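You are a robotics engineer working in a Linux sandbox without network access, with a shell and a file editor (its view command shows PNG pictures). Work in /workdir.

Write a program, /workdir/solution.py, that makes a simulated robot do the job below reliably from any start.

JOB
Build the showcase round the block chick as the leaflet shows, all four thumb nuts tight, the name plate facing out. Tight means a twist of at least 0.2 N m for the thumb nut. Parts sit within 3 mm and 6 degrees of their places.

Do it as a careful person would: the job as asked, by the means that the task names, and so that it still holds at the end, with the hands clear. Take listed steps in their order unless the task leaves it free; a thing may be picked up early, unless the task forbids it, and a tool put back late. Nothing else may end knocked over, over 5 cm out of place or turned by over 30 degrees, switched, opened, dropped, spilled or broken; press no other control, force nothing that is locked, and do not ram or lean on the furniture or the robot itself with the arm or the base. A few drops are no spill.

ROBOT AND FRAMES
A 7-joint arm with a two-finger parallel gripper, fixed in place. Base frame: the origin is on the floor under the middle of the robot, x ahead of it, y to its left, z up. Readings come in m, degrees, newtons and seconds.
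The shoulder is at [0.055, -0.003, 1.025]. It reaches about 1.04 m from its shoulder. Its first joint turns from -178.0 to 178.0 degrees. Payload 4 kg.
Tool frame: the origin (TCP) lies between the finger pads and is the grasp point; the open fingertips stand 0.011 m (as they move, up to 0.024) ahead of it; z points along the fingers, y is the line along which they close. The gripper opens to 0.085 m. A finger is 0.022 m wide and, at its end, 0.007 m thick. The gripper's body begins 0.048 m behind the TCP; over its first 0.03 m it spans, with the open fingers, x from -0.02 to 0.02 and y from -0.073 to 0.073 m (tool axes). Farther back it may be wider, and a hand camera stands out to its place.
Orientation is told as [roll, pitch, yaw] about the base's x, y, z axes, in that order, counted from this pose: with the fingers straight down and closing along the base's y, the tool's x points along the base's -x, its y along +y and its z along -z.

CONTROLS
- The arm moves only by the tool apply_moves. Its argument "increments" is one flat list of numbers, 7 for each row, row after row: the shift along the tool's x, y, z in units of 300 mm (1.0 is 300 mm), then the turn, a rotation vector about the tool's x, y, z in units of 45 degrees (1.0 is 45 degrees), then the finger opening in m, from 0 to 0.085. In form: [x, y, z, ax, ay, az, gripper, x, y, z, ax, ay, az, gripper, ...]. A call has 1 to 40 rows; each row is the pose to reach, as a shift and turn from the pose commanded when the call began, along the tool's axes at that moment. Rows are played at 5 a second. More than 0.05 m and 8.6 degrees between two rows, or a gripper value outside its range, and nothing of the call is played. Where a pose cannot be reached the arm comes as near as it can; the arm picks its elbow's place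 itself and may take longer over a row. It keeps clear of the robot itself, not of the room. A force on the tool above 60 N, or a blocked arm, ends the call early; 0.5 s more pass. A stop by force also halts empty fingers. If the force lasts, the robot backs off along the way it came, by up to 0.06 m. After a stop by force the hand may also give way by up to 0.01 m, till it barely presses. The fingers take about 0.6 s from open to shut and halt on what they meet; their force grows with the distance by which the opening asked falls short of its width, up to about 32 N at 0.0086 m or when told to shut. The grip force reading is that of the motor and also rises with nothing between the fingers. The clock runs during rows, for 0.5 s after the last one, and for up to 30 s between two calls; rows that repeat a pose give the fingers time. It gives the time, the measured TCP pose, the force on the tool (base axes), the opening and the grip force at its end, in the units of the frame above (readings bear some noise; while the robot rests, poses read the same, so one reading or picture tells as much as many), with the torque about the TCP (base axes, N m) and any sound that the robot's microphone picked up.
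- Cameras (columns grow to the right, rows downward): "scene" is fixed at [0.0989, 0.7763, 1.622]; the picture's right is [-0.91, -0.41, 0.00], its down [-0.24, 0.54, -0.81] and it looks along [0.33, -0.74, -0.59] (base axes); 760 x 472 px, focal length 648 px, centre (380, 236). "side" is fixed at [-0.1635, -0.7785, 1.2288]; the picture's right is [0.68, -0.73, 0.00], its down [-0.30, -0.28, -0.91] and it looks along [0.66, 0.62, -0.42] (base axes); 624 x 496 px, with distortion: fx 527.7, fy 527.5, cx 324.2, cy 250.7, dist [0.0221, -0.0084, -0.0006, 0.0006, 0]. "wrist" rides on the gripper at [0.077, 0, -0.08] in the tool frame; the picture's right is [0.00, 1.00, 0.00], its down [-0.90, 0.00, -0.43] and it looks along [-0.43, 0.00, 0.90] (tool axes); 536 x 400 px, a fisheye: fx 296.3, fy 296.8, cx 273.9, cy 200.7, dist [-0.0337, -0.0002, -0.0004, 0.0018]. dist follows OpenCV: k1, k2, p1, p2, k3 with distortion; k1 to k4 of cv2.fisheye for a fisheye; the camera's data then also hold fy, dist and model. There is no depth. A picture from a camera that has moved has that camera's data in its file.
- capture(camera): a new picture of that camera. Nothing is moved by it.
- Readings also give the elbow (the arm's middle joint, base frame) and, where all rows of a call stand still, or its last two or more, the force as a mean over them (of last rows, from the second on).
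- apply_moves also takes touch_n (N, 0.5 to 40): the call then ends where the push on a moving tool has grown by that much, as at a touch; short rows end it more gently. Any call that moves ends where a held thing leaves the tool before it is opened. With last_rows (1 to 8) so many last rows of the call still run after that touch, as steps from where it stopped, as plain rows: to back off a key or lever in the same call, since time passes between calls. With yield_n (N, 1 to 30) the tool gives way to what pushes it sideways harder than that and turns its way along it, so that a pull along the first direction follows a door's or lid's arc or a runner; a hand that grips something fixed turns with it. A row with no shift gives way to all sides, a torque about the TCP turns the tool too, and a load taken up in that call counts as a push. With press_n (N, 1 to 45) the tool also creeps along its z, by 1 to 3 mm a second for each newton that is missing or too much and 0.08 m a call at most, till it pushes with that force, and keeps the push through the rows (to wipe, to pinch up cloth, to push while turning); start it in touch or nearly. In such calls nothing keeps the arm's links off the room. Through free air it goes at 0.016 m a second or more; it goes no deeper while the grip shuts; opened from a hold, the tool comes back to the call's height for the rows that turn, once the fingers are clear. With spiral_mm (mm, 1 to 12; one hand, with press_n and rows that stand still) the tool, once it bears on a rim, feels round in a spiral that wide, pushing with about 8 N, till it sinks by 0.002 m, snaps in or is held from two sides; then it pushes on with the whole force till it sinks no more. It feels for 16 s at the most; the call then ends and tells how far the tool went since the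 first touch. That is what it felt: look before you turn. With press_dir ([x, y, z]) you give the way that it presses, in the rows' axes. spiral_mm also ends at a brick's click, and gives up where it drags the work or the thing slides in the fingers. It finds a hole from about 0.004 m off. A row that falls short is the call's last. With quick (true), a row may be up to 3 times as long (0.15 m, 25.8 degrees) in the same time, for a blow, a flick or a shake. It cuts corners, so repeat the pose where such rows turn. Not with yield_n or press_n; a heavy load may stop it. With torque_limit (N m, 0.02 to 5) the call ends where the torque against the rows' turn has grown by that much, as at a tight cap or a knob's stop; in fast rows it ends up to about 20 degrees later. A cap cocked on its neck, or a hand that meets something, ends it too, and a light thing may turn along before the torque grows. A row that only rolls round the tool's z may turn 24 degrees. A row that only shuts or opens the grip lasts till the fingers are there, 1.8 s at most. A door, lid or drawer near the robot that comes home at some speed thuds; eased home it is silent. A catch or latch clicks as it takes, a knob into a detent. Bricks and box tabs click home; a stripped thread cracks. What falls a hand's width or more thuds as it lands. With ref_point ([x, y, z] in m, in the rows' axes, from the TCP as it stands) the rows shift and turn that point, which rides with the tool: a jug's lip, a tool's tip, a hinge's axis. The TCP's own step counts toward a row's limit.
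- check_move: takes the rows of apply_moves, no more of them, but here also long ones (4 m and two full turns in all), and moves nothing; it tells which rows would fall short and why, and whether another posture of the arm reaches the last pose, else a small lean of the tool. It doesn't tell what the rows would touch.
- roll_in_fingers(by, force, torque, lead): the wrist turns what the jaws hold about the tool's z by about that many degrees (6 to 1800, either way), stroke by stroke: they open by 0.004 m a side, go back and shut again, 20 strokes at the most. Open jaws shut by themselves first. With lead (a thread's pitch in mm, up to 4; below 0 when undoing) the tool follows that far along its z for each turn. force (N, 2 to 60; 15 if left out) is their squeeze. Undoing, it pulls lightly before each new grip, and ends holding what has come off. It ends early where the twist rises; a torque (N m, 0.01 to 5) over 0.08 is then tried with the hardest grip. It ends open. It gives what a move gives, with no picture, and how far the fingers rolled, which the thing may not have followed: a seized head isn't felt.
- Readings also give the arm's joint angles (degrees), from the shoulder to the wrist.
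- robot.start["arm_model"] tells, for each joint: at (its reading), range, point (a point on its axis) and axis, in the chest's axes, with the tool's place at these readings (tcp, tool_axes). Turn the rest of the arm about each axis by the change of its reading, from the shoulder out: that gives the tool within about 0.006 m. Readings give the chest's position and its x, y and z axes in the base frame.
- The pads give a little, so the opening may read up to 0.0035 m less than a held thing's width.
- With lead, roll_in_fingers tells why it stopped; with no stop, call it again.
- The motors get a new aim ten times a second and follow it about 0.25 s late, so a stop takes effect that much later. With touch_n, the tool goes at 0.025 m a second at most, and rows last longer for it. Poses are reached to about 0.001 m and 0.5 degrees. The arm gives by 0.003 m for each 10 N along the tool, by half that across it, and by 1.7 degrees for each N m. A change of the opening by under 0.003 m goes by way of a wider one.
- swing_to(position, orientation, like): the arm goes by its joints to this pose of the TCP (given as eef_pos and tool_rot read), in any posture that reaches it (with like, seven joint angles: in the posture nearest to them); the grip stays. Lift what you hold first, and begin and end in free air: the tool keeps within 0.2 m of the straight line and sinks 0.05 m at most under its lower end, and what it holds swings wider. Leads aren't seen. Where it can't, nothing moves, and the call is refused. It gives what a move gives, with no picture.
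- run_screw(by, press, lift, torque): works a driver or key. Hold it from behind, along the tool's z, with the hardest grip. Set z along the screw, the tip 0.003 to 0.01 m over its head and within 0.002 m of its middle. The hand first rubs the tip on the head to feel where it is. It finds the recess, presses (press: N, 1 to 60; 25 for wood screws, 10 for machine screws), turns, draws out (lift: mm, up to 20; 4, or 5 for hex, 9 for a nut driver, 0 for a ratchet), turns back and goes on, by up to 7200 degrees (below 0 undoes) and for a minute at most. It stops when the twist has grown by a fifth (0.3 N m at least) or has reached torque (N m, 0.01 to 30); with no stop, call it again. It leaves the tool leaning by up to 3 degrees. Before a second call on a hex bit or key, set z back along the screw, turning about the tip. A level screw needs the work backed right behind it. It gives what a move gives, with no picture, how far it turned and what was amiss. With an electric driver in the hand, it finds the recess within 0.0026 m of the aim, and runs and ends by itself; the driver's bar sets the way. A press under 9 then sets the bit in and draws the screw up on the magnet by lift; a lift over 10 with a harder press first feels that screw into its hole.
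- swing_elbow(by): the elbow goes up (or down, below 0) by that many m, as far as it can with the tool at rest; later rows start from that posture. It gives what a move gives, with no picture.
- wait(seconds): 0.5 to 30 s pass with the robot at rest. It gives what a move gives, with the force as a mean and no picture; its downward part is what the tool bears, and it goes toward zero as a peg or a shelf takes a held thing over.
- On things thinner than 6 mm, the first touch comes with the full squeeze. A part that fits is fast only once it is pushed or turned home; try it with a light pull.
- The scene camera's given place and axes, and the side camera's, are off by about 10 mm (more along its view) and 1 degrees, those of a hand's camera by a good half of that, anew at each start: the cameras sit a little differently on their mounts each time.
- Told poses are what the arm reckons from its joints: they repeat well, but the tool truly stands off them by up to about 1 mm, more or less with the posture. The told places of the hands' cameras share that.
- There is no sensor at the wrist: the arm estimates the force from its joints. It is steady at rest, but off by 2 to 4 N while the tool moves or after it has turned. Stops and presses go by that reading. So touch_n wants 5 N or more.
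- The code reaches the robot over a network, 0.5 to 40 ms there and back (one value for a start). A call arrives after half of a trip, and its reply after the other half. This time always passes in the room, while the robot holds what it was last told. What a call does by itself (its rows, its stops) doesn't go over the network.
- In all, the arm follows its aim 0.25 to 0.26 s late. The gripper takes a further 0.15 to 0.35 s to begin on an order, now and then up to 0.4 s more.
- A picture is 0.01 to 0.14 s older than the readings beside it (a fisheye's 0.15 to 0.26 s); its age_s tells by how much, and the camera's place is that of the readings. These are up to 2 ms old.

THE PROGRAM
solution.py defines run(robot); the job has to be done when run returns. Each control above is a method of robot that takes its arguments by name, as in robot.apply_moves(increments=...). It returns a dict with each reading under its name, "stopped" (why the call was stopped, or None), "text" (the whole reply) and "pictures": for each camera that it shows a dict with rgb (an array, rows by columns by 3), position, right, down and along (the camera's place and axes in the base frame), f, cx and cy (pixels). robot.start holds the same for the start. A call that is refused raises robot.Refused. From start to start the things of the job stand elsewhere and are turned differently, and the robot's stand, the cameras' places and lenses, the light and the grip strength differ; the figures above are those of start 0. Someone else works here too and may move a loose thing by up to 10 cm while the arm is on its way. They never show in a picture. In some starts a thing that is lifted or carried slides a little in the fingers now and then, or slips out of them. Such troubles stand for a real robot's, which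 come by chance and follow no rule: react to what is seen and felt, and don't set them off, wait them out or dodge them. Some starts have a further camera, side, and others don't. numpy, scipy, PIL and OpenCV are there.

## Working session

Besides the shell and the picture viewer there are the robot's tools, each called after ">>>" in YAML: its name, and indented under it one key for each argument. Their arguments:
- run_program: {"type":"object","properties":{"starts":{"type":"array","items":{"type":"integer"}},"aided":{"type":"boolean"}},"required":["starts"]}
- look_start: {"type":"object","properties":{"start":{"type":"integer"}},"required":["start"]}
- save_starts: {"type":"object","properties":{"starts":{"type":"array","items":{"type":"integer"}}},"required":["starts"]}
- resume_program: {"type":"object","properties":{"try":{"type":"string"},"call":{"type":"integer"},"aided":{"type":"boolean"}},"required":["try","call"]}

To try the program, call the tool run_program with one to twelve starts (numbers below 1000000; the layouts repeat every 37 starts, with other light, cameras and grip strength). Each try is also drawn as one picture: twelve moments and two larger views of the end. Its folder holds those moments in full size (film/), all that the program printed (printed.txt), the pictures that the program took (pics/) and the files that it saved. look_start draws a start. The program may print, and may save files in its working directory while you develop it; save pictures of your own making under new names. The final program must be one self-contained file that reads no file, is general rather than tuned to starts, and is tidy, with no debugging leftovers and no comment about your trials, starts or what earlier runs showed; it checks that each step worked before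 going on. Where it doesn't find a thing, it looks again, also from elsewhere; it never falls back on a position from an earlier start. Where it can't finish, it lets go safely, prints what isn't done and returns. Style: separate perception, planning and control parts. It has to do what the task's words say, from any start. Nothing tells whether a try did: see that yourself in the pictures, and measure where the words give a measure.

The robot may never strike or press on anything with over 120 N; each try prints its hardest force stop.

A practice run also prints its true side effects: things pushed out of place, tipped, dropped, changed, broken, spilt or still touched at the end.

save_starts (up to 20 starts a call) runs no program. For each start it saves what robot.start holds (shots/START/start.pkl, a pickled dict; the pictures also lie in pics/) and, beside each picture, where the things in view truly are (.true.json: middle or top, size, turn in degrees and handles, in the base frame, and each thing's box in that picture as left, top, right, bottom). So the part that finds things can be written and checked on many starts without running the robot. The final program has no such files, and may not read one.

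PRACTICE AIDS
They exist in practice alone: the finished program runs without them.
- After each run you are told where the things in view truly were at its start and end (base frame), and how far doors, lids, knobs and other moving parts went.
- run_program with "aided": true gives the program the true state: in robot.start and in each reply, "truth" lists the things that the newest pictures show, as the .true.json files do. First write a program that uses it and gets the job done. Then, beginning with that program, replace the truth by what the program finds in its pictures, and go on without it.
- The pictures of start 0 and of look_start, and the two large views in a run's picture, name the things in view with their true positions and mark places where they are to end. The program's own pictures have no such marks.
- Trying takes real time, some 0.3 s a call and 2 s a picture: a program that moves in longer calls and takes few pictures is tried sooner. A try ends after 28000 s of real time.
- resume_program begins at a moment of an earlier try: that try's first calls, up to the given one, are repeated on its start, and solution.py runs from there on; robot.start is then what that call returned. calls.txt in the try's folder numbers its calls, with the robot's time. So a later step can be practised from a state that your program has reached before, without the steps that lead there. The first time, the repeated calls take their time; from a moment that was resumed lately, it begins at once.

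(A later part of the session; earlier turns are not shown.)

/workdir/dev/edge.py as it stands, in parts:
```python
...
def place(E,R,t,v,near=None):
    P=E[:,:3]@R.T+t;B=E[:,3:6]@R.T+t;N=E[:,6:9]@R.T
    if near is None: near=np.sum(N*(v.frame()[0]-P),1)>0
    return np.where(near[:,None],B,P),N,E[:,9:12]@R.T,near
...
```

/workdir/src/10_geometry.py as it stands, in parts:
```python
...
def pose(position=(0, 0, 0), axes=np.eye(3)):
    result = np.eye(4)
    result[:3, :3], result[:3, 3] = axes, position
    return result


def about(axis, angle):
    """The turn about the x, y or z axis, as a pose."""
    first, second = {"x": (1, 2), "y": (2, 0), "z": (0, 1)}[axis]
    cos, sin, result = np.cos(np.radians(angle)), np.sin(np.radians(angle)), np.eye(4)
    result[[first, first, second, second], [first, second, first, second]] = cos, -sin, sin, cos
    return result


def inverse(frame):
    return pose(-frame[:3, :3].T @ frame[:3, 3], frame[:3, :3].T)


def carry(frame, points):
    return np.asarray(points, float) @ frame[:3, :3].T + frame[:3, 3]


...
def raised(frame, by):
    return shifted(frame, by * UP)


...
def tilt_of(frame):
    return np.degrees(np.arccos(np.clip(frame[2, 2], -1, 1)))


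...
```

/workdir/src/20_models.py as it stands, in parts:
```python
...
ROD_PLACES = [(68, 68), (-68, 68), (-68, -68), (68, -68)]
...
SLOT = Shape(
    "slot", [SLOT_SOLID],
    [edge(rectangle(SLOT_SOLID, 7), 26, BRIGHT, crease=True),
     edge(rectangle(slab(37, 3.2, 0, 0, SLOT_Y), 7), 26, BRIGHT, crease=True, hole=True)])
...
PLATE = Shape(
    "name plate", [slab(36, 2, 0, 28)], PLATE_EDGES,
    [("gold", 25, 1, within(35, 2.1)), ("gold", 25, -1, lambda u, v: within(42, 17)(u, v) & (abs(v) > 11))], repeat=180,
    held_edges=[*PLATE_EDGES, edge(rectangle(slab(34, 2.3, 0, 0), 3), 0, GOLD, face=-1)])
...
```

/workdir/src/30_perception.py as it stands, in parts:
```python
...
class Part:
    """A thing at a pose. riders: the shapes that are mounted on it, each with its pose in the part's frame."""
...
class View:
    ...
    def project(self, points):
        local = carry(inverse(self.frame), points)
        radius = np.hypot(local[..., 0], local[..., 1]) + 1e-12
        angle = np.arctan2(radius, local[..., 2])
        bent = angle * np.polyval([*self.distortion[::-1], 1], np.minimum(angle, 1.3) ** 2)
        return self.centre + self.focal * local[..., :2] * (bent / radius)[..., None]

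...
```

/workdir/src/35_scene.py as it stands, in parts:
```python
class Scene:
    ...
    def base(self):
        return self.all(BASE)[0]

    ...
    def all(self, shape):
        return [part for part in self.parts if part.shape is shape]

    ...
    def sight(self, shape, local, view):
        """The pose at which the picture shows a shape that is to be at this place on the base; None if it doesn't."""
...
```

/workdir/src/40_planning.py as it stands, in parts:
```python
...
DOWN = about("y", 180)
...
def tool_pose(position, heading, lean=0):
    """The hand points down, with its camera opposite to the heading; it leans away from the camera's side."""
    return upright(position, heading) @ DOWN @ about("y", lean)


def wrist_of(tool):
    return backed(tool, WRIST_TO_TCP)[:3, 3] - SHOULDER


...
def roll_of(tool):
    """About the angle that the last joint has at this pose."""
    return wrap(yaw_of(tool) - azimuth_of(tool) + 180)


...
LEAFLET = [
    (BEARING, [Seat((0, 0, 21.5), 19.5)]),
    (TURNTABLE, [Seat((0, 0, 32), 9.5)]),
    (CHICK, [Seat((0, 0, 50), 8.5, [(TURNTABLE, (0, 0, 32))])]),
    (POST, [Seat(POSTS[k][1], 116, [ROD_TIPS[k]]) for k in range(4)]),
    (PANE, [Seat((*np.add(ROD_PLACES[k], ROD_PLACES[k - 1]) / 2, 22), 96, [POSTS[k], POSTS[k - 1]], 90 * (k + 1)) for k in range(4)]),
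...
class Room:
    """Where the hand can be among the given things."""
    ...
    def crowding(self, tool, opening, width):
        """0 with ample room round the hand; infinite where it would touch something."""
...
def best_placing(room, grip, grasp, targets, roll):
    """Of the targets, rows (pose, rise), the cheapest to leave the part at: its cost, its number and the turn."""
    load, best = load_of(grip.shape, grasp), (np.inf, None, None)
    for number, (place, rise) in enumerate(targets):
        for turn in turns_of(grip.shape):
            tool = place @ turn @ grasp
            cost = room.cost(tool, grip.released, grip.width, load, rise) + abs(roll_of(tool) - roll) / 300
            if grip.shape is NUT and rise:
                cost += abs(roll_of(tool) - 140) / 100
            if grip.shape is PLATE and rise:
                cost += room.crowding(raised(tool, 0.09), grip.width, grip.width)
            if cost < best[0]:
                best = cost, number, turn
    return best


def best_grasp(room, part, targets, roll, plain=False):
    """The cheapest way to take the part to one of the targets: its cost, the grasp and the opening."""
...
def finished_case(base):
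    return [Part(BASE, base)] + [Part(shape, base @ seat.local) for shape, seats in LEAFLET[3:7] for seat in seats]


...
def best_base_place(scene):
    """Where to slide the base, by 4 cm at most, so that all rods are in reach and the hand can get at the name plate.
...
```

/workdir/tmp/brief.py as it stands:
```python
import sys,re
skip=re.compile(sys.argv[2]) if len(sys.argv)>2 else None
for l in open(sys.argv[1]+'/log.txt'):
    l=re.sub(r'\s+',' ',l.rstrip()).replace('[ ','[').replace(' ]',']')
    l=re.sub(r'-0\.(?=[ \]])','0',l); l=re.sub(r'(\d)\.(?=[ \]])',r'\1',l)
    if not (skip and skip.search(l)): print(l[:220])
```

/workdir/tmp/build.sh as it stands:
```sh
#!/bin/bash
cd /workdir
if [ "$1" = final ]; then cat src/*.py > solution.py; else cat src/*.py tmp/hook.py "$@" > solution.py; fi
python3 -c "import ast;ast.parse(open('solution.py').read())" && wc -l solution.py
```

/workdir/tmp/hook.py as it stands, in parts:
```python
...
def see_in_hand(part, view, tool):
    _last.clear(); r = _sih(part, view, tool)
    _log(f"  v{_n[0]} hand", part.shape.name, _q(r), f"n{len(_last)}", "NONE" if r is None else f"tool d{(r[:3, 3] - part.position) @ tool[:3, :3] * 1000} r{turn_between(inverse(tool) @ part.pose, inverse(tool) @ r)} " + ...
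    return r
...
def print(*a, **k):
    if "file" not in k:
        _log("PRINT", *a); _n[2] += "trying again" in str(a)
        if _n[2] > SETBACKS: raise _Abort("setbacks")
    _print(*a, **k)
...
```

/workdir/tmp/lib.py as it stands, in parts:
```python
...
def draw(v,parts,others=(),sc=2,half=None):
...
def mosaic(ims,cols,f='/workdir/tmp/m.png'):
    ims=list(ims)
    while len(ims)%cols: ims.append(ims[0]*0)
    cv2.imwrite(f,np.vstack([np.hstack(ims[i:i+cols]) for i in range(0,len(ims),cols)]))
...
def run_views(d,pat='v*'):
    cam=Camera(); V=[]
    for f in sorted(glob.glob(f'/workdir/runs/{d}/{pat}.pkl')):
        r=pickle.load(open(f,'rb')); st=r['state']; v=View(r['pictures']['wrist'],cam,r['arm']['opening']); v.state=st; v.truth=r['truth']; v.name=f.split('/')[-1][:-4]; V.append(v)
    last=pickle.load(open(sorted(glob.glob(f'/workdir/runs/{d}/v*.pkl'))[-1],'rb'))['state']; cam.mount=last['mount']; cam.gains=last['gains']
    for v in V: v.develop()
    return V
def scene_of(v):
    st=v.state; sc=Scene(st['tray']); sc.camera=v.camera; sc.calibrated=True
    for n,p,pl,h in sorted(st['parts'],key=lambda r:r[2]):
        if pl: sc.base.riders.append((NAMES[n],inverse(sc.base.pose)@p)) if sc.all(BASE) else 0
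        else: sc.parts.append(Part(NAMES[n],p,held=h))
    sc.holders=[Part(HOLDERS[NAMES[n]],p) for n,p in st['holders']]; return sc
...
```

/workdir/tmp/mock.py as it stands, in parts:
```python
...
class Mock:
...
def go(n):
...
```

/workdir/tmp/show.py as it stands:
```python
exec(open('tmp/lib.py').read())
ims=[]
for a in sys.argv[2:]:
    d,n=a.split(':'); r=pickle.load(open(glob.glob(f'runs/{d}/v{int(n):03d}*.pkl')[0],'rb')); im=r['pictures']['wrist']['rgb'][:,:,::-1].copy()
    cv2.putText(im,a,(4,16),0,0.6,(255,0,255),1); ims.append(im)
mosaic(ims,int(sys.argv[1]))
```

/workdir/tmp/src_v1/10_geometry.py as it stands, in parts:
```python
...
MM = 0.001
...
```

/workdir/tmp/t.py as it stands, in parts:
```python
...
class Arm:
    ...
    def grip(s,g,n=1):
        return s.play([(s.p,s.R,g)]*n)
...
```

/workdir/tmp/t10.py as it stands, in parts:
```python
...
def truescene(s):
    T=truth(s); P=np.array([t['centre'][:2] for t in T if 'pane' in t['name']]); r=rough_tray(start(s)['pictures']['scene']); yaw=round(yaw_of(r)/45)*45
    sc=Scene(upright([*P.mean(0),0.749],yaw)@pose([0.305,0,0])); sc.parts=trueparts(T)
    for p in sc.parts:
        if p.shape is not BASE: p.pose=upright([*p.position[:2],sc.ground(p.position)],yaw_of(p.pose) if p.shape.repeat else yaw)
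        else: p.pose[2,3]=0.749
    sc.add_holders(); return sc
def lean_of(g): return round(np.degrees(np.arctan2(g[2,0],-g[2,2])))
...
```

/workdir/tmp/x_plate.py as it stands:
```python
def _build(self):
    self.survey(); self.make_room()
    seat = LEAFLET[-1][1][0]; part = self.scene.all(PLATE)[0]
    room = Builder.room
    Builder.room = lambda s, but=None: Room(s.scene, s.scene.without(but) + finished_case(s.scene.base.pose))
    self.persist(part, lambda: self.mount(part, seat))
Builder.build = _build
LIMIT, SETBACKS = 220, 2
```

```bash
cd /workdir; export OMP_NUM_THREADS=1; cat > tmp/m2.py <<'E'
src=open('tmp/mock.py').read().split("for n in [int")[0]
exec(src)
old=Mock.apply_moves
def am(s,increments,**kw):
    r0=s.roll; w=dict(s.W); r=old(s,increments,**kw)
    if abs(s.roll)>170 or (s.W!=w and 'hit name plate' in s.W): 
        import inspect; print(s.calls,[f.function for f in inspect.stack(0)[1:6]],round(r0),round(s.roll),s.b.tgt.shape.name,s.W,round(s.o,3), carry(inverse(s.b.scene.base.pose),s.T[:3,3])*1000, tilt_of(s.T@DOWN))
    return r
Mock.apply_moves=am
for n in sys.argv[1:]: go(int(n))
E
(timeout 500 python3 tmp/m2.py 5 | head -8 > tmp/a.txt 2>&1 &  timeout 500 python3 tmp/m2.py 20 8 > tmp/b.txt 2>&1; wait); cat tmp/a.txt tmp/b.txt
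```

```text
272 ['send', 'play', 'travel', 'aim', 'insert'] -155 -171 name plate {'hit name plate': (272, [-20.0, -58.0, 134.0])} 0.072 [  0.01 -98.36 100.78] 20.00000000000083
273 ['send', 'play', 'travel', 'insert', 'mount'] -171 -171 name plate {'hit name plate': (272, [-20.0, -58.0, 134.0])} 0.072 [  0.01 -98.39  68.78] 20.00000000000083
274 ['send', 'play', 'sink', 'lower', 'insert'] -171 -171 name plate {'hit name plate': (272, [-20.0, -58.0, 134.0])} 0.072 [  0.01 -98.41  50.78] 20.00000000000083
275 ['send', 'set_grip', 'release', 'mount', '<lambda>'] -171 -171 name plate {'hit name plate': (272, [-20.0, -58.0, 134.0])} 0.084 [  0.01 -98.41  50.78] 20.00000000000083
20 t 987 calls 277 pics 88 roll 171 span 0.6887 {'hit name plate': (272, [-20.0, -58.0, 134.0])}
280 ['send', 'play', 'travel', 'aim', 'insert'] -162 -180 name plate {'hit bearing': (35, [-20.0, 40.0, 44.0]), 'hit name plate': (280, [-20.0, -58.0, 134.0])} 0.072 [ -0.06 -98.33 100.79] 20.00000000000066
281 ['send', 'play', 'travel', 'insert', 'mount'] -180 -180 name plate {'hit bearing': (35, [-20.0, 40.0, 44.0]), 'hit name plate': (280, [-20.0, -58.0, 134.0])} 0.072 [ -0.02 -98.37  68.79] 20.00000000000066
282 ['send', 'play', 'sink', 'lower', 'insert'] -180 -180 name plate {'hit bearing': (35, [-20.0, 40.0, 44.0]), 'hit name plate': (280, [-20.0, -58.0, 134.0])} 0.072 [ -0.02 -98.38  50.79] 20.00000000000066
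283 ['send', 'set_grip', 'release', 'mount', '<lambda>'] -180 -180 name plate {'hit bearing': (35, [-20.0, 40.0, 44.0]), 'hit name plate': (280, [-20.0, -58.0, 134.0])} 0.084 [ -0.02 -98.38  50.79] 20.00000000000066
284 ['send', 'play', 'move', 'release', 'mount'] -180 -180 name plate {'hit bearing': (35, [-20.0, 40.0, 44.0]), 'hit name plate': (280, [-20.0, -58.0, 134.0])} 0.084 [  -0.03 -118.9   107.17] 20.00000000000066
285 ['send', 'play', 'move', 'withdraw', 'go'] -180 -180 name plate {'hit bearing': (35, [-20.0, 40.0, 44.0]), 'hit name plate': (280, [-20.0, -58.0, 134.0])} 0.084 [  -0.03 -118.9   251.29] 20.00000000000066
8 t 1010 calls 285 pics 90 roll 180 span 0.7288 {'hit bearing': (35, [-20.0, 40.0, 44.0]), 'hit name plate': (280, [-20.0, -58.0, 134.0])}Traceback (most recent call last):
  File "/workdir/tmp/m2.py", line 10, in <module>
    for n in sys.argv[1:]: go(int(n))
                           ~~^^^^^^^^
  File "<string>", line 36, in go
  File "<string>", line 1643, in build
  File "<string>", line 1379, in survey
  File "<string>", line 1374, in tour
  File "<string>", line 1363, in view_from
  File "<string>", line 1267, in travel
  File "<string>", line 1241, in play
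  File "<string>", line 1232, in send
  File "/workdir/tmp/m2.py", line 7, in am
    import inspect; print(s.calls,[f.function for f in inspect.stack(0)[1:6]],round(r0),round(s.roll),s.b.tgt.shape.name,s.W,round(s.o,3), carry(inverse(s.b.scene.base.pose),s.T[:3,3])*1000, tilt_of(s.T@DOWN))
                                                                                                      ^^^^^^^
AttributeError: 'Builder' object has no attribute 'tgt'
```

```bash
cd /workdir; export OMP_NUM_THREADS=1; python3 - <<'E'
def sub(f,a,b):
    s=open(f).read(); assert a in s,(f,a); open(f,'w').write(s.replace(a,b,1))
sub('src/40_planning.py','''            if grip.shape is PLATE and rise:
                cost += room.crowding(raised(tool, 0.09), grip.width, grip.width)
''','''            if grip.shape is PLATE and rise:
                cost += max(room.crowding(raised(tool, beside_lid), grip.width, grip.width) for beside_lid in (0.07, 0.08))
''')
E
cat > tmp/t14.py <<'E'
exec(open('tmp/t10.py').read().split("if __name__")[0])
for s in [int(a) for a in sys.argv[1:]]:
    sc=truescene(s); t0=time.process_time(); place,way=best_base_place(sc); p=sc.all(PLATE)[0]; slot=LEAFLET[-1][1][0]
    room=Room(sc,[sc.tray,*sc.holders,*finished_case(place)]); T=[(place@slot.local,0.013)]; c,g,o=best_grasp(room,p,T,0)
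    span=max(np.linalg.norm(wrist_of(tool_pose(carry(place, np.array([x, y, 165]) * MM), 0))) for x, y in ROD_PLACES)
    print(s,f'{time.process_time()-t0:.0f}s',((place[:3,3]-sc.base.position)@sc.tray.pose[:3,:2]*1000).round(),[w.shape.name for w in way],f'{c:.1f}',g is not None and (lean_of(g@about("z",0)),round(tilt_of(g@DOWN)),(g[:3,3]*1000).round(1),round(roll_of(T[0][0]@g))),round(span,3),flush=True)
E
(timeout 550 python3 tmp/t14.py $(seq 0 18) > tmp/a.txt 2>&1 &  timeout 550 python3 tmp/t14.py $(seq 19 36) > tmp/b.txt 2>&1; wait); cat tmp/a.txt tmp/b.txt
```

```text
0 0s [0. 0.] [] 3.6 (-20, 20, array([-0. , -9.2, 28.8]), -42) 0.588
1 1s [-19. -33.] [] 4.4 (-20, 20, array([-0. , -9.2, 28.8]), -165) 0.708
2 5s [0. 0.] [] 4.5 (-15, 15, array([-0. , -5.8, 34.2]), 17) 0.567
3 6s [-20.   0.] ['nut'] 5.9 (-20, 20, array([-0. , -9.2, 28.8]), 171) 0.634
4 5s [-10. -17.] [] 4.5 (-15, 15, array([-0. , -5.8, 34.2]), 13) 0.623
5 6s [0. 0.] [] 5.3 (-10, 10, array([-0. , -8.2, 33.6]), 0) 0.657
6 1s [-19. -33.] ['bearing'] 4.4 (-20, 20, array([-0. , -9.2, 28.8]), -165) 0.708
7 3s [-20.   0.] [] 4.6 (-20, 20, array([-0. , -9.2, 28.8]), -172) 0.681
8 5s [-20.   0.] [] 5.0 (-20, 20, array([-0. , -9.2, 28.8]), -180) 0.675
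9 2s [-19. -33.] ['bearing'] 4.6 (-20, 20, array([-0. , -9.2, 28.8]), -172) 0.697
10 5s [-27.  10.] [] 5.8 (-20, 20, array([-0. , -9.2, 28.8]), 177) 0.574
11 6s [-20.   0.] [] 5.9 (-20, 20, array([-0. , -9.2, 28.8]), 171) 0.634
12 1s [-19. -33.] ['nut'] 4.4 (-20, 20, array([-0. , -9.2, 28.8]), -165) 0.708
13 5s [-22. -19.] [] 6.4 (-5, 5, array([-0. , -7.6, 32.8]), 7) 0.689
14 2s [-10. -17.] [] 4.5 (-20, 20, array([-0. , -9.2, 28.8]), 74) 0.689
15 3s [-22. -19.] ['nut'] 3.8 (-20, 20, array([-0. , -9.2, 28.8]), -156) 0.689
16 4s [-20.   0.] [] 3.7 (-20, 20, array([-0. , -9.2, 28.8]), -154) 0.66
17 3s [ -7. -37.] [] 5.2 (-10, 10, array([-0. , -8.2, 33.6]), 64) 0.522
18 5s [-20.   0.] ['nut'] 3.9 (-20, 20, array([-0. , -9.2, 28.8]), -159) 0.583
19 5s [-14. -25.] [] 5.5 (-20, 20, array([-0. , -9.2, 28.8]), -170) 0.659
20 5s [-20.   0.] [] 4.5 (-20, 20, array([-0. , -9.2, 28.8]), -170) 0.635
21 6s [-20.   0.] [] 4.5 (-20, 20, array([-0. , -9.2, 28.8]), -170) 0.635
22 3s [-20.   0.] [] 3.5 (-20, 20, array([-0. , -9.2, 28.8]), -149) 0.599
23 5s [-20.   0.] [] 4.6 (-20, 20, array([-0. , -9.2, 28.8]), -172) 0.681
24 5s [-20.   0.] [] 4.9 (-20, 20, array([-0. , -9.2, 28.8]), -180) 0.627
25 1s [-19. -33.] [] 4.4 (-20, 20, array([-0. , -9.2, 28.8]), -165) 0.708
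26 8s [0. 0.] [] 4.8 (-15, 15, array([-0. , -5.8, 34.2]), -1) 0.601
27 3s [-22. -19.] [] 3.8 (-20, 20, array([-0. , -9.2, 28.8]), -156) 0.689
28 6s [-20.   0.] [] 6.0 (-20, 20, array([-0. , -9.2, 28.8]), 178) 0.662
29 5s [-20.   0.] [] 4.2 (-20, 20, array([-0. , -9.2, 28.8]), -164) 0.692
30 1s [-20.   0.] [] 3.5 (-20, 20, array([-0. , -9.2, 28.8]), -149) 0.599
31 2s [-19. -33.] [] 4.6 (-20, 20, array([-0. , -9.2, 28.8]), -172) 0.697
32 2s [0. 0.] [] 4.2 (-20, 20, array([-0. , -9.2, 28.8]), -59) 0.691
33 3s [  5. -29.] ['nut'] 4.4 (-20, 20, array([-0. , -9.2, 28.8]), -77) 0.718
34 4s [-20.   0.] ['nut'] 4.4 (-20, 20, array([-0. , -9.2, 28.8]), -170) 0.571
35 2s [0. 0.] [] 5.5 (-10, 10, array([-0. , -5.2, 33.6]), -1) 0.653
36 6s [-27.  10.] ['nut'] 5.8 (-20, 20, array([-0. , -9.2, 28.8]), 177) 0.574
```

```bash
cd /workdir; tmp/build.sh tmp/x_plate.py
```

```text
1778 solution.py
```

>>> run_program:
  starts: [13,8,2,36]
  aided: true

```text
start 13: the program ran to its end; ended at 221 s after 125 calls; force stops 0; side effects: case plate is still touched; picture: runs/013_start13/film.png
truly, at the start (base frame, m): showcase base middle [0.542, 0.376, 0.816], turned 138.0 degrees; thrust bearing middle [0.431, 0.264, 0.754], turned -123.0 degrees; red turntable middle [0.646, 0.089, 0.762], turned -9.0 degrees; block chick middle [0.686, 0.291, 0.776], turned 26.0 degrees; showcase lid middle [0.771, 0.198, 0.765], turned -45.0 degrees; slotted post middle [0.329, 0.407, 0.799], turned -45.0 degrees; clear pane middle [0.244, 0.513, 0.797], turned -45.0 degrees; slotted post middle [0.378, 0.456, 0.799], turned -45.0 degrees; clear pane middle [0.286, 0.555, 0.797], turned -45.0 degrees; slotted post middle [0.428, 0.506, 0.799], turned -45.0 degrees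; clear pane middle [0.329, 0.598, 0.797], turned -45.0 degrees; slotted post middle [0.477, 0.555, 0.799], turned -45.0 degrees; clear pane middle [0.371, 0.64, 0.797], turned -45.0 degrees; name plate middle [0.707, 0.332, 0.763], turned -45.0 degrees; thumb nut middle [0.17, 0.452, 0.747], turned 18.0 degrees; thumb nut middle [0.202, 0.509, 0.756], turned 31.0 degrees
truly, at the end (base frame, m): showcase base middle [0.517, 0.375, 0.816], turned 137.0 degrees; thrust bearing middle [0.431, 0.264, 0.754], turned -123.0 degrees; red turntable middle [0.646, 0.089, 0.762], turned -9.0 degrees; block chick middle [0.686, 0.291, 0.776], turned 26.0 degrees; showcase lid middle [0.771, 0.198, 0.765], turned -45.0 degrees; slotted post middle [0.329, 0.407, 0.799], turned -45.0 degrees; clear pane middle [0.244, 0.513, 0.797], turned -45.0 degrees; slotted post middle [0.378, 0.456, 0.799], turned -45.0 degrees; clear pane middle [0.286, 0.555, 0.797], turned -45.0 degrees; slotted post middle [0.428, 0.506, 0.799], turned -45.0 degrees; clear pane middle [0.329, 0.598, 0.797], turned -45.0 degrees; slotted post middle [0.477, 0.555, 0.799], turned -45.0 degrees; clear pane middle [0.371, 0.64, 0.797], turned -45.0 degrees; name plate middle [0.577, 0.438, 0.796], turned 137.0 degrees; thumb nut middle [0.17, 0.452, 0.747], turned 18.0 degrees; thumb nut middle [0.202, 0.509, 0.756], turned 31.0 degrees
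name plate: it doesn't go in; trying again
ABORT time

start 8: the program ran to its end; ended at 222 s after 131 calls; force stops 0; side effects: none; picture: runs/013_start8/film.png
truly, at the start (base frame, m): showcase base middle [0.474, 0.382, 0.816], turned -45.0 degrees; thrust bearing middle [0.556, 0.17, 0.754], turned -59.0 degrees; red turntable middle [0.605, 0.074, 0.762], turned -45.0 degrees; block chick middle [0.347, 0.269, 0.776], turned -143.0 degrees; showcase lid middle [0.7, 0.198, 0.765], turned -45.0 degrees; slotted post middle [0.258, 0.407, 0.799], turned -45.0 degrees; clear pane middle [0.173, 0.513, 0.797], turned -45.0 degrees; slotted post middle [0.308, 0.456, 0.799], turned -45.0 degrees; clear pane middle [0.216, 0.555, 0.797], turned -45.0 degrees; slotted post middle [0.357, 0.506, 0.799], turned -45.0 degrees; clear pane middle [0.258, 0.598, 0.797], turned -45.0 degrees; slotted post middle [0.407, 0.555, 0.799], turned -45.0 degrees; clear pane middle [0.301, 0.64, 0.797], turned -45.0 degrees; name plate middle [0.636, 0.332, 0.763], turned -45.0 degrees; thumb nut middle [0.522, 0.532, 0.75], turned -24.0 degrees; thumb nut middle [0.102, 0.444, 0.747], turned 15.0 degrees
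truly, at the end (base frame, m): showcase base middle [0.466, 0.39, 0.816], turned -44.0 degrees; thrust bearing middle [0.556, 0.17, 0.754], turned -59.0 degrees; red turntable middle [0.605, 0.074, 0.762], turned -45.0 degrees; block chick middle [0.347, 0.269, 0.776], turned -143.0 degrees; showcase lid middle [0.7, 0.198, 0.765], turned -45.0 degrees; slotted post middle [0.258, 0.407, 0.799], turned -45.0 degrees; clear pane middle [0.173, 0.513, 0.797], turned -45.0 degrees; slotted post middle [0.308, 0.456, 0.799], turned -45.0 degrees; clear pane middle [0.216, 0.555, 0.797], turned -45.0 degrees; slotted post middle [0.357, 0.506, 0.799], turned -45.0 degrees; clear pane middle [0.258, 0.598, 0.797], turned -45.0 degrees; slotted post middle [0.407, 0.555, 0.799], turned -45.0 degrees; clear pane middle [0.301, 0.64, 0.797], turned -45.0 degrees; name plate middle [0.64, 0.329, 0.763], turned -44.0 degrees; thumb nut middle [0.584, 0.281, 0.756], turned -35.0 degrees; thumb nut middle [0.102, 0.444, 0.747], turned 15.0 degrees
name plate: it doesn't go in; trying again
name plate: it slipped out of the fingers; trying again
ABORT time

start 2: the program ran to its end; ended at 221 s after 128 calls; force stops 0; side effects: case plate is still touched; picture: runs/013_start2/film.png
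truly, at the start (base frame, m): showcase base middle [0.499, -0.095, 0.816], turned 101.0 degrees; thrust bearing middle [0.405, -0.27, 0.754], turned 77.0 degrees; red turntable middle [0.387, -0.367, 0.762], turned 93.0 degrees; block chick middle [0.49, -0.25, 0.776], turned -175.0 degrees; showcase lid middle [0.535, -0.405, 0.765], turned -90.0 degrees; slotted post middle [0.37, 0.055, 0.799], turned -90.0 degrees; clear pane middle [0.385, 0.19, 0.797], turned -90.0 degrees; slotted post middle [0.44, 0.055, 0.799], turned -90.0 degrees; clear pane middle [0.445, 0.19, 0.797], turned -90.0 degrees; slotted post middle [0.51, 0.055, 0.799], turned -90.0 degrees; clear pane middle [0.505, 0.19, 0.797], turned -90.0 degrees; slotted post middle [0.58, 0.055, 0.799], turned -90.0 degrees; clear pane middle [0.565, 0.19, 0.797], turned -90.0 degrees; name plate middle [0.585, -0.265, 0.763], turned -90.0 degrees; thumb nut middle [0.387, 0.291, 0.75], turned -16.0 degrees; thumb nut middle [0.294, 0.129, 0.747], turned -14.0 degrees
truly, at the end (base frame, m): showcase base middle [0.499, -0.095, 0.816], turned 101.0 degrees; thrust bearing middle [0.405, -0.27, 0.754], turned 77.0 degrees; red turntable middle [0.387, -0.367, 0.762], turned 93.0 degrees; block chick middle [0.49, -0.25, 0.776], turned -175.0 degrees; showcase lid middle [0.535, -0.405, 0.765], turned -90.0 degrees; slotted post middle [0.37, 0.055, 0.799], turned -90.0 degrees; clear pane middle [0.385, 0.19, 0.797], turned -90.0 degrees; slotted post middle [0.44, 0.055, 0.799], turned -90.0 degrees; clear pane middle [0.445, 0.19, 0.797], turned -90.0 degrees; slotted post middle [0.51, 0.055, 0.799], turned -90.0 degrees; clear pane middle [0.505, 0.19, 0.797], turned -90.0 degrees; slotted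 post middle [0.58, 0.055, 0.799], turned -90.0 degrees; clear pane middle [0.565, 0.19, 0.797], turned -90.0 degrees; name plate middle [0.583, -0.078, 0.781], turned 102.0 degrees; thumb nut middle [0.387, 0.291, 0.75], turned -16.0 degrees; thumb nut middle [0.294, 0.129, 0.747], turned -14.0 degrees
name plate: it doesn't go in; trying again
ABORT time

start 36: the program ran to its end; ended at 220 s after 121 calls; force stops 0; side effects: case plate is still touched; picture: runs/013_start36/film.png
truly, at the start (base frame, m): showcase base middle [0.505, -0.015, 0.816], turned -90.0 degrees; thrust bearing middle [0.363, 0.05, 0.754], turned 39.0 degrees; red turntable middle [0.38, -0.325, 0.762], turned -90.0 degrees; block chick middle [0.484, -0.165, 0.776], turned -90.0 degrees; showcase lid middle [0.535, -0.305, 0.765], turned -90.0 degrees; slotted post middle [0.37, 0.155, 0.799], turned -90.0 degrees; clear pane middle [0.385, 0.29, 0.797], turned -90.0 degrees; slotted post middle [0.44, 0.155, 0.799], turned -90.0 degrees; clear pane middle [0.445, 0.29, 0.797], turned -90.0 degrees; slotted post middle [0.51, 0.155, 0.799], turned -90.0 degrees; clear pane middle [0.505, 0.29, 0.797], turned -90.0 degrees; slotted post middle [0.58, 0.155, 0.799], turned -90.0 degrees; clear pane middle [0.565, 0.29, 0.797], turned -90.0 degrees; name plate middle [0.585, -0.165, 0.763], turned -90.0 degrees; thumb nut middle [0.604, 0.108, 0.756], turned 14.0 degrees; thumb nut middle [0.288, -0.285, 0.747], turned 154.0 degrees
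truly, at the end (base frame, m): showcase base middle [0.513, 0.006, 0.816], turned -89.0 degrees; thrust bearing middle [0.363, 0.05, 0.754], turned 39.0 degrees; red turntable middle [0.38, -0.325, 0.762], turned -90.0 degrees; block chick middle [0.484, -0.165, 0.776], turned -90.0 degrees; showcase lid middle [0.535, -0.305, 0.765], turned -90.0 degrees; slotted post middle [0.37, 0.155, 0.799], turned -90.0 degrees; clear pane middle [0.385, 0.29, 0.797], turned -90.0 degrees; slotted post middle [0.44, 0.155, 0.799], turned -90.0 degrees; clear pane middle [0.445, 0.29, 0.797], turned -90.0 degrees; slotted post middle [0.51, 0.155, 0.799], turned -90.0 degrees; clear pane middle [0.505, 0.29, 0.797], turned -90.0 degrees; slotted post middle [0.58, 0.155, 0.799], turned -90.0 degrees; clear pane middle [0.565, 0.29, 0.797], turned -90.0 degrees; name plate middle [0.43, 0.004, 0.789], turned -89.0 degrees; thumb nut middle [0.393, -0.194, 0.756], turned -61.0 degrees; thumb nut middle [0.288, -0.285, 0.747], turned 154.0 degrees
ABORT time
```

```bash
cd /workdir; export OMP_NUM_THREADS=1; for s in 2 8; do python3 tmp/brief.py runs/013_start$s survey | sed -n '/MOUNT/,$p' | head -32; done; ls runs/013_start2/v01[1-4]* runs/013_start8/v01[5-9]*; python3 tmp/show.py 3 013_start2:11 013_start2:12 013_start2:13 013_start8:16 013_start8:17 013_start8:18
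```

```text
 23.4 c20 MOUNT name plate cpu 21 real 69
 23.4 c20 GRASP name plate lean 15 at [0 -5.8 34.2] open 85
 53.2 c23 v11 confirm name plate True q1.00/46 d [-0.1 0.5 0] ERR[-0.9 1 0.8] dy0.2
 58.4 c26 held 72.0 g36.9
 67.1 c29 v12 hand name plate q0.96/50 n1 tool d[-1.5 -0.2 -0.5] r[-0.1 0 -0.1] ERR[-0.6 -0.2 1.6] dy0.4
 67.1 c29 v12 sight slot q0.79/48 [0.6 0 0]
 69.6 c31 > apply 9 {'touch': 8} [589.8 -75.8 810.6] [-0.2 -15.4 -168.5] F [0.1 -0.2 0.5] Tz 0.01 o72.0 g36.9 J7 13 row 8: touch; the commanded pose now lies on the row's line,
 71.6 c32 > apply 6 {'touch': 8} [589.4 -76 810.5] [-0.5 -15.1 -168.8] F [0.3 -0.1 -0.2] Tz 0.12 o72.0 g36.5 J7 13 row 5: touch; the commanded pose now lies on the row's line,
 73.1 c32 sink to -2.0: 8.6
 73.1 c32 lower False name plate
 75.8 c35 v13 hand name plate q0.96/50 n1 tool d[0.1 -0.2 -0.2] r[-0.1 0 0] ERR[-0.7 0.5 1.7] dy0.0
 75.8 c35 v13 sight slot q0.75/48 [0.6 -0.1 0]
 80.6 c37 sink to -2.0: 1.0
 80.6 c38 v14 hand name plate q0.85/52 n5 tool d[-8.8 0 1.2] r[18.5 0 0.1] ERR[-4.5 -0.2 2.2] dy0.2
 80.6 c38 lower False name plate
 83.6 c41 v15 hand name plate q1.00/50 n1 tool d[0.1 -0.1 -0.2] r[0 0 0] ERR[-0.8 0.7 2.5] dy0.1
 83.6 c41 v15 sight slot q0.85/48 [0.4 0.4 0]
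 86.0 c43 > apply 9 {'touch': 8} [588.9 -75.3 810.5] [-0.4 -15.3 -168.4] F [-0.1 -0.2 0.4] Tz 0.25 o72.0 g36.7 J7 13 row 7: touch; the commanded pose now lies on the row's line,
 88.0 c44 > apply 6 {'touch': 8} [589.7 -74.9 811] [0.6 -15.3 -169.1] F [-0.9 -0.1 0.2] Tz -0.06 o72.0 g36.1 J7 12 row 4: touch; the commanded pose now lies on the row's line,
 89.3 c44 sink to -2.0: 9.5
 89.3 c44 lower False name plate
 92.0 c47 v16 hand name plate q0.98/50 n1 tool d[0.2 0 -0.2] r[-0.1 0.1 -0.3] ERR[0 0.9 1.8] dy-0.9
 92.0 c47 v16 sight slot q0.79/48 [0.5 0.2 0]
 94.5 c49 > apply 10 {'touch': 8} [588.2 -76.8 810.4] [-0.1 -15.4 -168.4] F [-0.3 0 0.4] Tz -0.06 o72.0 g36.6 J7 13 row 8: touch; the commanded pose now lies on the row's line,
 98.3 c50 sink to -2.0: 1.3
 98.3 c51 v17 hand name plate q0.90/49 n5 tool d[-7.7 0 0.9] r[18.1 0.1 0.3] ERR[-3.6 0.2 2.5] dy-0.3
 98.3 c51 lower False name plate
 101.3 c54 v18 hand name plate q0.98/50 n1 tool d[0.1 0.1 0] r[0 -0.1 0.3] ERR[0.2 0.4 1.8] dy-0.2
 101.3 c54 v18 sight slot q0.83/48 [0.9 -0.5 0]
 103.8 c56 > apply 10 {'touch': 8} [589.8 -78.4 810.7] [0.1 -15.4 -168.7] F [-0.5 0.6 1] Tz 0.05 o72.0 g36.6 J7 13 row 8: touch; the commanded pose now lies on the row's line,
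 105.9 c57 > apply 6 {'touch': 8} [590.1 -78.2 810.6] [0.4 -15.2 -168.9] F [-0.1 0 0.3] Tz -0.04 o72.0 g36.8 J7 13 row 4: touch; the commanded pose now lies on the row's line,
 107.3 c57 sink to -2.0: 9.2
 85.7 c44 MOUNT name plate cpu 28 real 136
 85.7 c44 GRASP name plate lean 20 at [0 -9.2 28.8] open 85
 94.0 c46 v17 confirm name plate True q1.00/46 d [-1.5 -1.6 0] ERR[-0.6 0.1 0.4] dy-0.7
 98.9 c49 held 71.9 g40.4
 103.2 c51 v18 hand name plate q1.00/46 n1 tool d[-0.1 0 -0.3] r[-0.1 -0.1 0.2] ERR[-0.7 -0.5 1.2] dy-0.1
 103.2 c51 v18 sight slot q0.85/48 [-0.1 -0.5 0]
 108.2 c53 sink to -2.0: 0.7
 108.2 c54 v19 hand name plate q0.95/44 n77 tool d[-7.7 0 -1.6] r[28.1 -0.6 -0.3] ERR[-0.9 -0.7 3.5] dy-0.4
 108.2 c54 lower False name plate
 111.6 c57 v20 hand name plate q0.96/46 n1 tool d[-0.4 0 -0.1] r[0 0 0.1] ERR[-0.6 -0.4 1] dy-0.0
 111.6 c57 v20 sight slot q0.88/48 [0.2 -0.1 0]
 114.0 c59 > apply 10 {'touch': 8} [399.3 321.9 796.4] [0 -20.3 45.3] F [-0.7 -0.2 -1.2] Tz 0.05 o71.9 g40.5 J7 -147 row 10: touch; the commanded pose now lies on the row's line
 116.9 c59 sink to -2.0: 1.0
 116.9 c60 v21 hand name plate q0.93/44 n77 tool d[-7.9 0 -0.5] r[23.1 0.2 0.2] ERR[1 0.5 3.4] dy-0.2
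 116.9 c60 lower False name plate
 120.3 c63 v22 hand name plate q0.91/46 n1 tool d[0.4 0 0] r[0 0 0] ERR[-0.9 -0.4 0.9] dy-0.9
 120.3 c63 v22 sight slot q0.75/48 [-0.5 -0.8 0]
 122.7 c65 > apply 9 {'touch': 8} [399.9 321.6 804] [-0.4 -20.6 45.5] F [-0.6 -1.4 0.8] Tz 0.12 o71.9 g40.7 J7 -144 row 8: touch; the commanded pose now lies on the row's line,
 124.8 c66 > apply 6 {'touch': 8} [399.1 320.9 804.7] [0.3 -19.9 45.6] F [-0.2 -0.8 1.7] Tz -0.1 o71.9 g41.1 J7 -144 row 4: touch; the commanded pose now lies on the row's line,
 126.1 c66 sink to -2.0: 9.1
 126.1 c66 lower False name plate
 128.8 c69 v23 hand name plate q0.87/46 n5 tool d[-0.2 0 0] r[0 0 0.1] ERR[-1.2 -0.4 1.5] dy0.0 TILT1
 128.8 c69 v23 sight slot q0.81/48 [0 -0.4 0]
 131.2 c71 > apply 9 {'touch': 8} [400.9 322.9 804.3] [0 -20.5 45.4] F [0.5 -0.6 -0.1] Tz 0.02 o71.9 g40.6 J7 -142 row 7: touch; the commanded pose now lies on the row's line,
 133.2 c72 > apply 6 {'touch': 8} [400 322.3 803.5] [-0.3 -20.3 45.5] F [-1.8 0.1 -0.5] Tz -0.07 o71.9 g40.6 J7 -142 row 4: touch; the commanded pose now lies on the row's line,
 134.6 c72 sink to -2.0: 8.0
 134.6 c72 lower False name plate
 137.3 c75 v24 hand name plate q0.85/46 n5 tool d[0.3 0 0] r[0 0 0] ERR[-0.5 -1.1 1.4] dy-0.3
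 137.3 c75 v24 sight slot q0.79/48 [-0.5 -0.4 0]
 139.8 c77 > apply 9 {'touch': 8} [398.3 323.1 804.1] [0.4 -20.4 45.8] F [0.6 -0.5 0.4] Tz 0.03 o71.9 g40.9 J7 -138 row 8: touch; the commanded pose now lies on the row's line,
 141.8 c78 > apply 6 {'touch': 8} [398.3 323.2 804.3] [0 -20.7 45.4] F [-0.2 0.8 0.7] Tz -0.01 o71.9 g41.2 J7 -139 row 4: touch; the commanded pose now lies on the row's line,
 143.2 c78 sink to -2.0: 8.8
runs/013_start2/v011_grasp.pkl
runs/013_start2/v012_aim.pkl
runs/013_start2/v013_aim.pkl
runs/013_start2/v014_lower.pkl
runs/013_start8/v015_view_from.pkl
runs/013_start8/v016_view_from.pkl
runs/013_start8/v017_grasp.pkl
runs/013_start8/v018_aim.pkl
runs/013_start8/v019_lower.pkl
```

View /workdir/tmp/m.png

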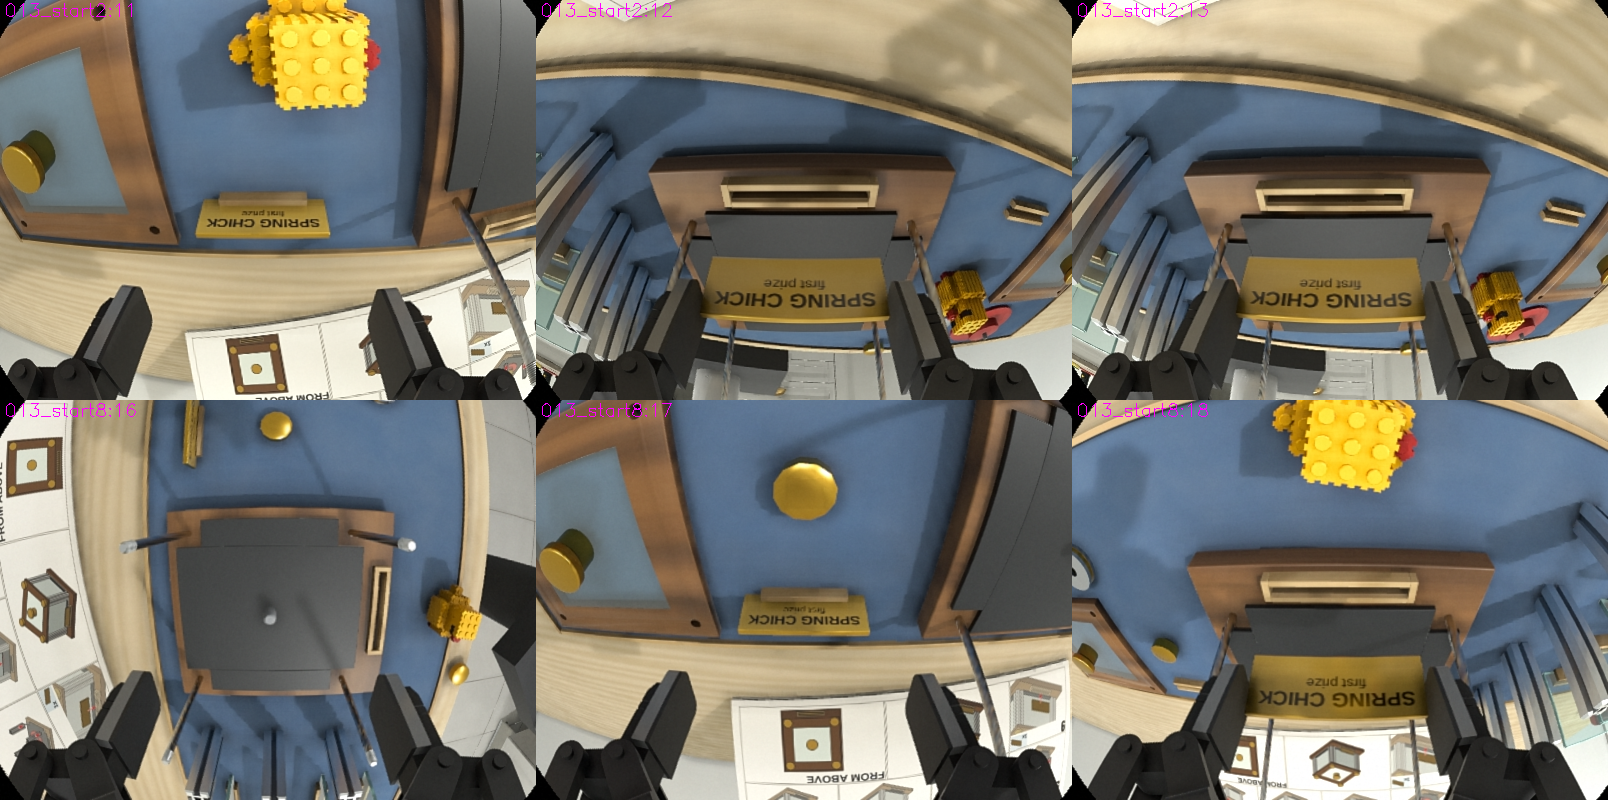

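```bash
cd /workdir; export OMP_NUM_THREADS=1; for s in 2 8 13 36; do echo $s; grep -E "sink to -2|GRASP name|PRINT" runs/013_start$s/log.txt | sed -E 's/.*sink to -2.0: //; s/.*GRASP name plate/\nG/; s/.*PRINT//' | tr '\n' ' '; echo; done; python3 tmp/brief.py runs/013_start8 survey | sed -n '/doesn.t go in/,$p' | head -20; cat > tmp/a8.py <<'E'
exec(open('tmp/lib.py').read())
ims=[]
for d,ns in (('013_start2',(12,14)),('013_start8',(18,19))):
  for n in ns:
    v=run_views(d,f'v{n:03d}*')[0]; sc=scene_of(v); p=sc.all(PLATE)[0]; r=see_in_hand(p,v,v.state['tool'])
    if 'aim' in v.name: p.pose=r
    sl=Part(SLOT,sc.sight(SLOT,np.eye(4),v) if 'aim' in v.name else sc.base.pose)
    im=draw(v,[p,sl],sc=4); c=v.project(np.array([p.middle,carry(sl.pose,[0,-0.096,0.026])])).mean(0)*4
    ims.append(cv2.getRectSubPix(im,(900,640),tuple(map(float,c))))
mosaic(ims,2)
E
python3 tmp/a8.py
```

```text
2
 G lean 15 at [-0.  -5.8 34.2] open 85 8.6 1.0 9.5 1.3 9.2 1.4 9.1 9.5 8.9 9.1  name plate: it doesn't go in; trying again  G lean 15 at [-0.  -5.8 34.2] open 85 1.1 9.3 9.6 
8
 G lean 20 at [-0.  -9.2 28.8] open 85 0.7 1.0 9.1 8.0 8.8 0.9 7.5 10.5 9.8 9.5  name plate: it doesn't go in; trying again  G lean 20 at [-0.  -9.2 28.8] open 85  name plate: it slipped out of the fingers; trying again 
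13
 G lean 5 at [-0.  -7.6 32.8] open 85 8.6 8.7 8.2 0.8 9.0 1.0 0.7 9.0 8.7 8.1  name plate: it doesn't go in; trying again  G lean 5 at [-0.  -7.6 32.8] open 85 8.3 
36
 G lean 20 at [-0.  -9.2 28.8] open 85 9.8 1.6 9.6 9.8 10.1 10.2 10.1 10.2 10.3 
 187.3 c110 PRINT name plate: it doesn't go in; trying again
 187.3 c110 SET DOWN
 191.6 c112 v31 hand name plate q0.98/48 n1 tool d[-0.2 0.1 0.2] r[0 -0.1 0.3] ERR[-2.2 -0.9 1.4] dy-0.3 TILT1
 191.6 c113 > apply 12 {'touch': 6} [628.6 326.3 786.9] [0.7 -20.6 44.1] F [-1.1 -1.9 0.4] Tz 0.11 o71.9 g40.6 J7 -127 row 11: touch; the commanded pose now lies on the row's line
 195.5 c114 sink to -1.5: 1.2
 198.4 c116 SEARCH name plate [635.5 332 749.4] y-45.7 t0.1
 205.0 c122 FOUND name plate [638 331.2 749.3] y-45.8 t0.0 ERR[0 0.2 0.3] dy0.2
 205.0 c122 MOUNT name plate cpu 32 real 359
 205.0 c122 GRASP name plate lean 20 at [0 -9.2 28.8] open 85
 210.0 c124 v35 confirm name plate True q1.00/46 d [-0.2 0.3 0] ERR[-0.2 0.5 0.4] dy0.2
 215.1 c127 held 71.9 g41.1
 215.1 c128 > apply 20 {} [632.9 325.7 909] [-0.2 -20.7 43.9] F [-0.8 -3.5 4.5] Tz -0.07 o0.0 g32.9 J7 -138 row 9: the held thing left the tool; the commanded pose is n
 217.3 c128 PRINT name plate: it slipped out of the fingers; trying again
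 217.3 c128 SEARCH name plate [640.1 332.4 880] y-46.2 t0.7
 219.7 c131 ABORT time
 219.7 c131 END real 380
```

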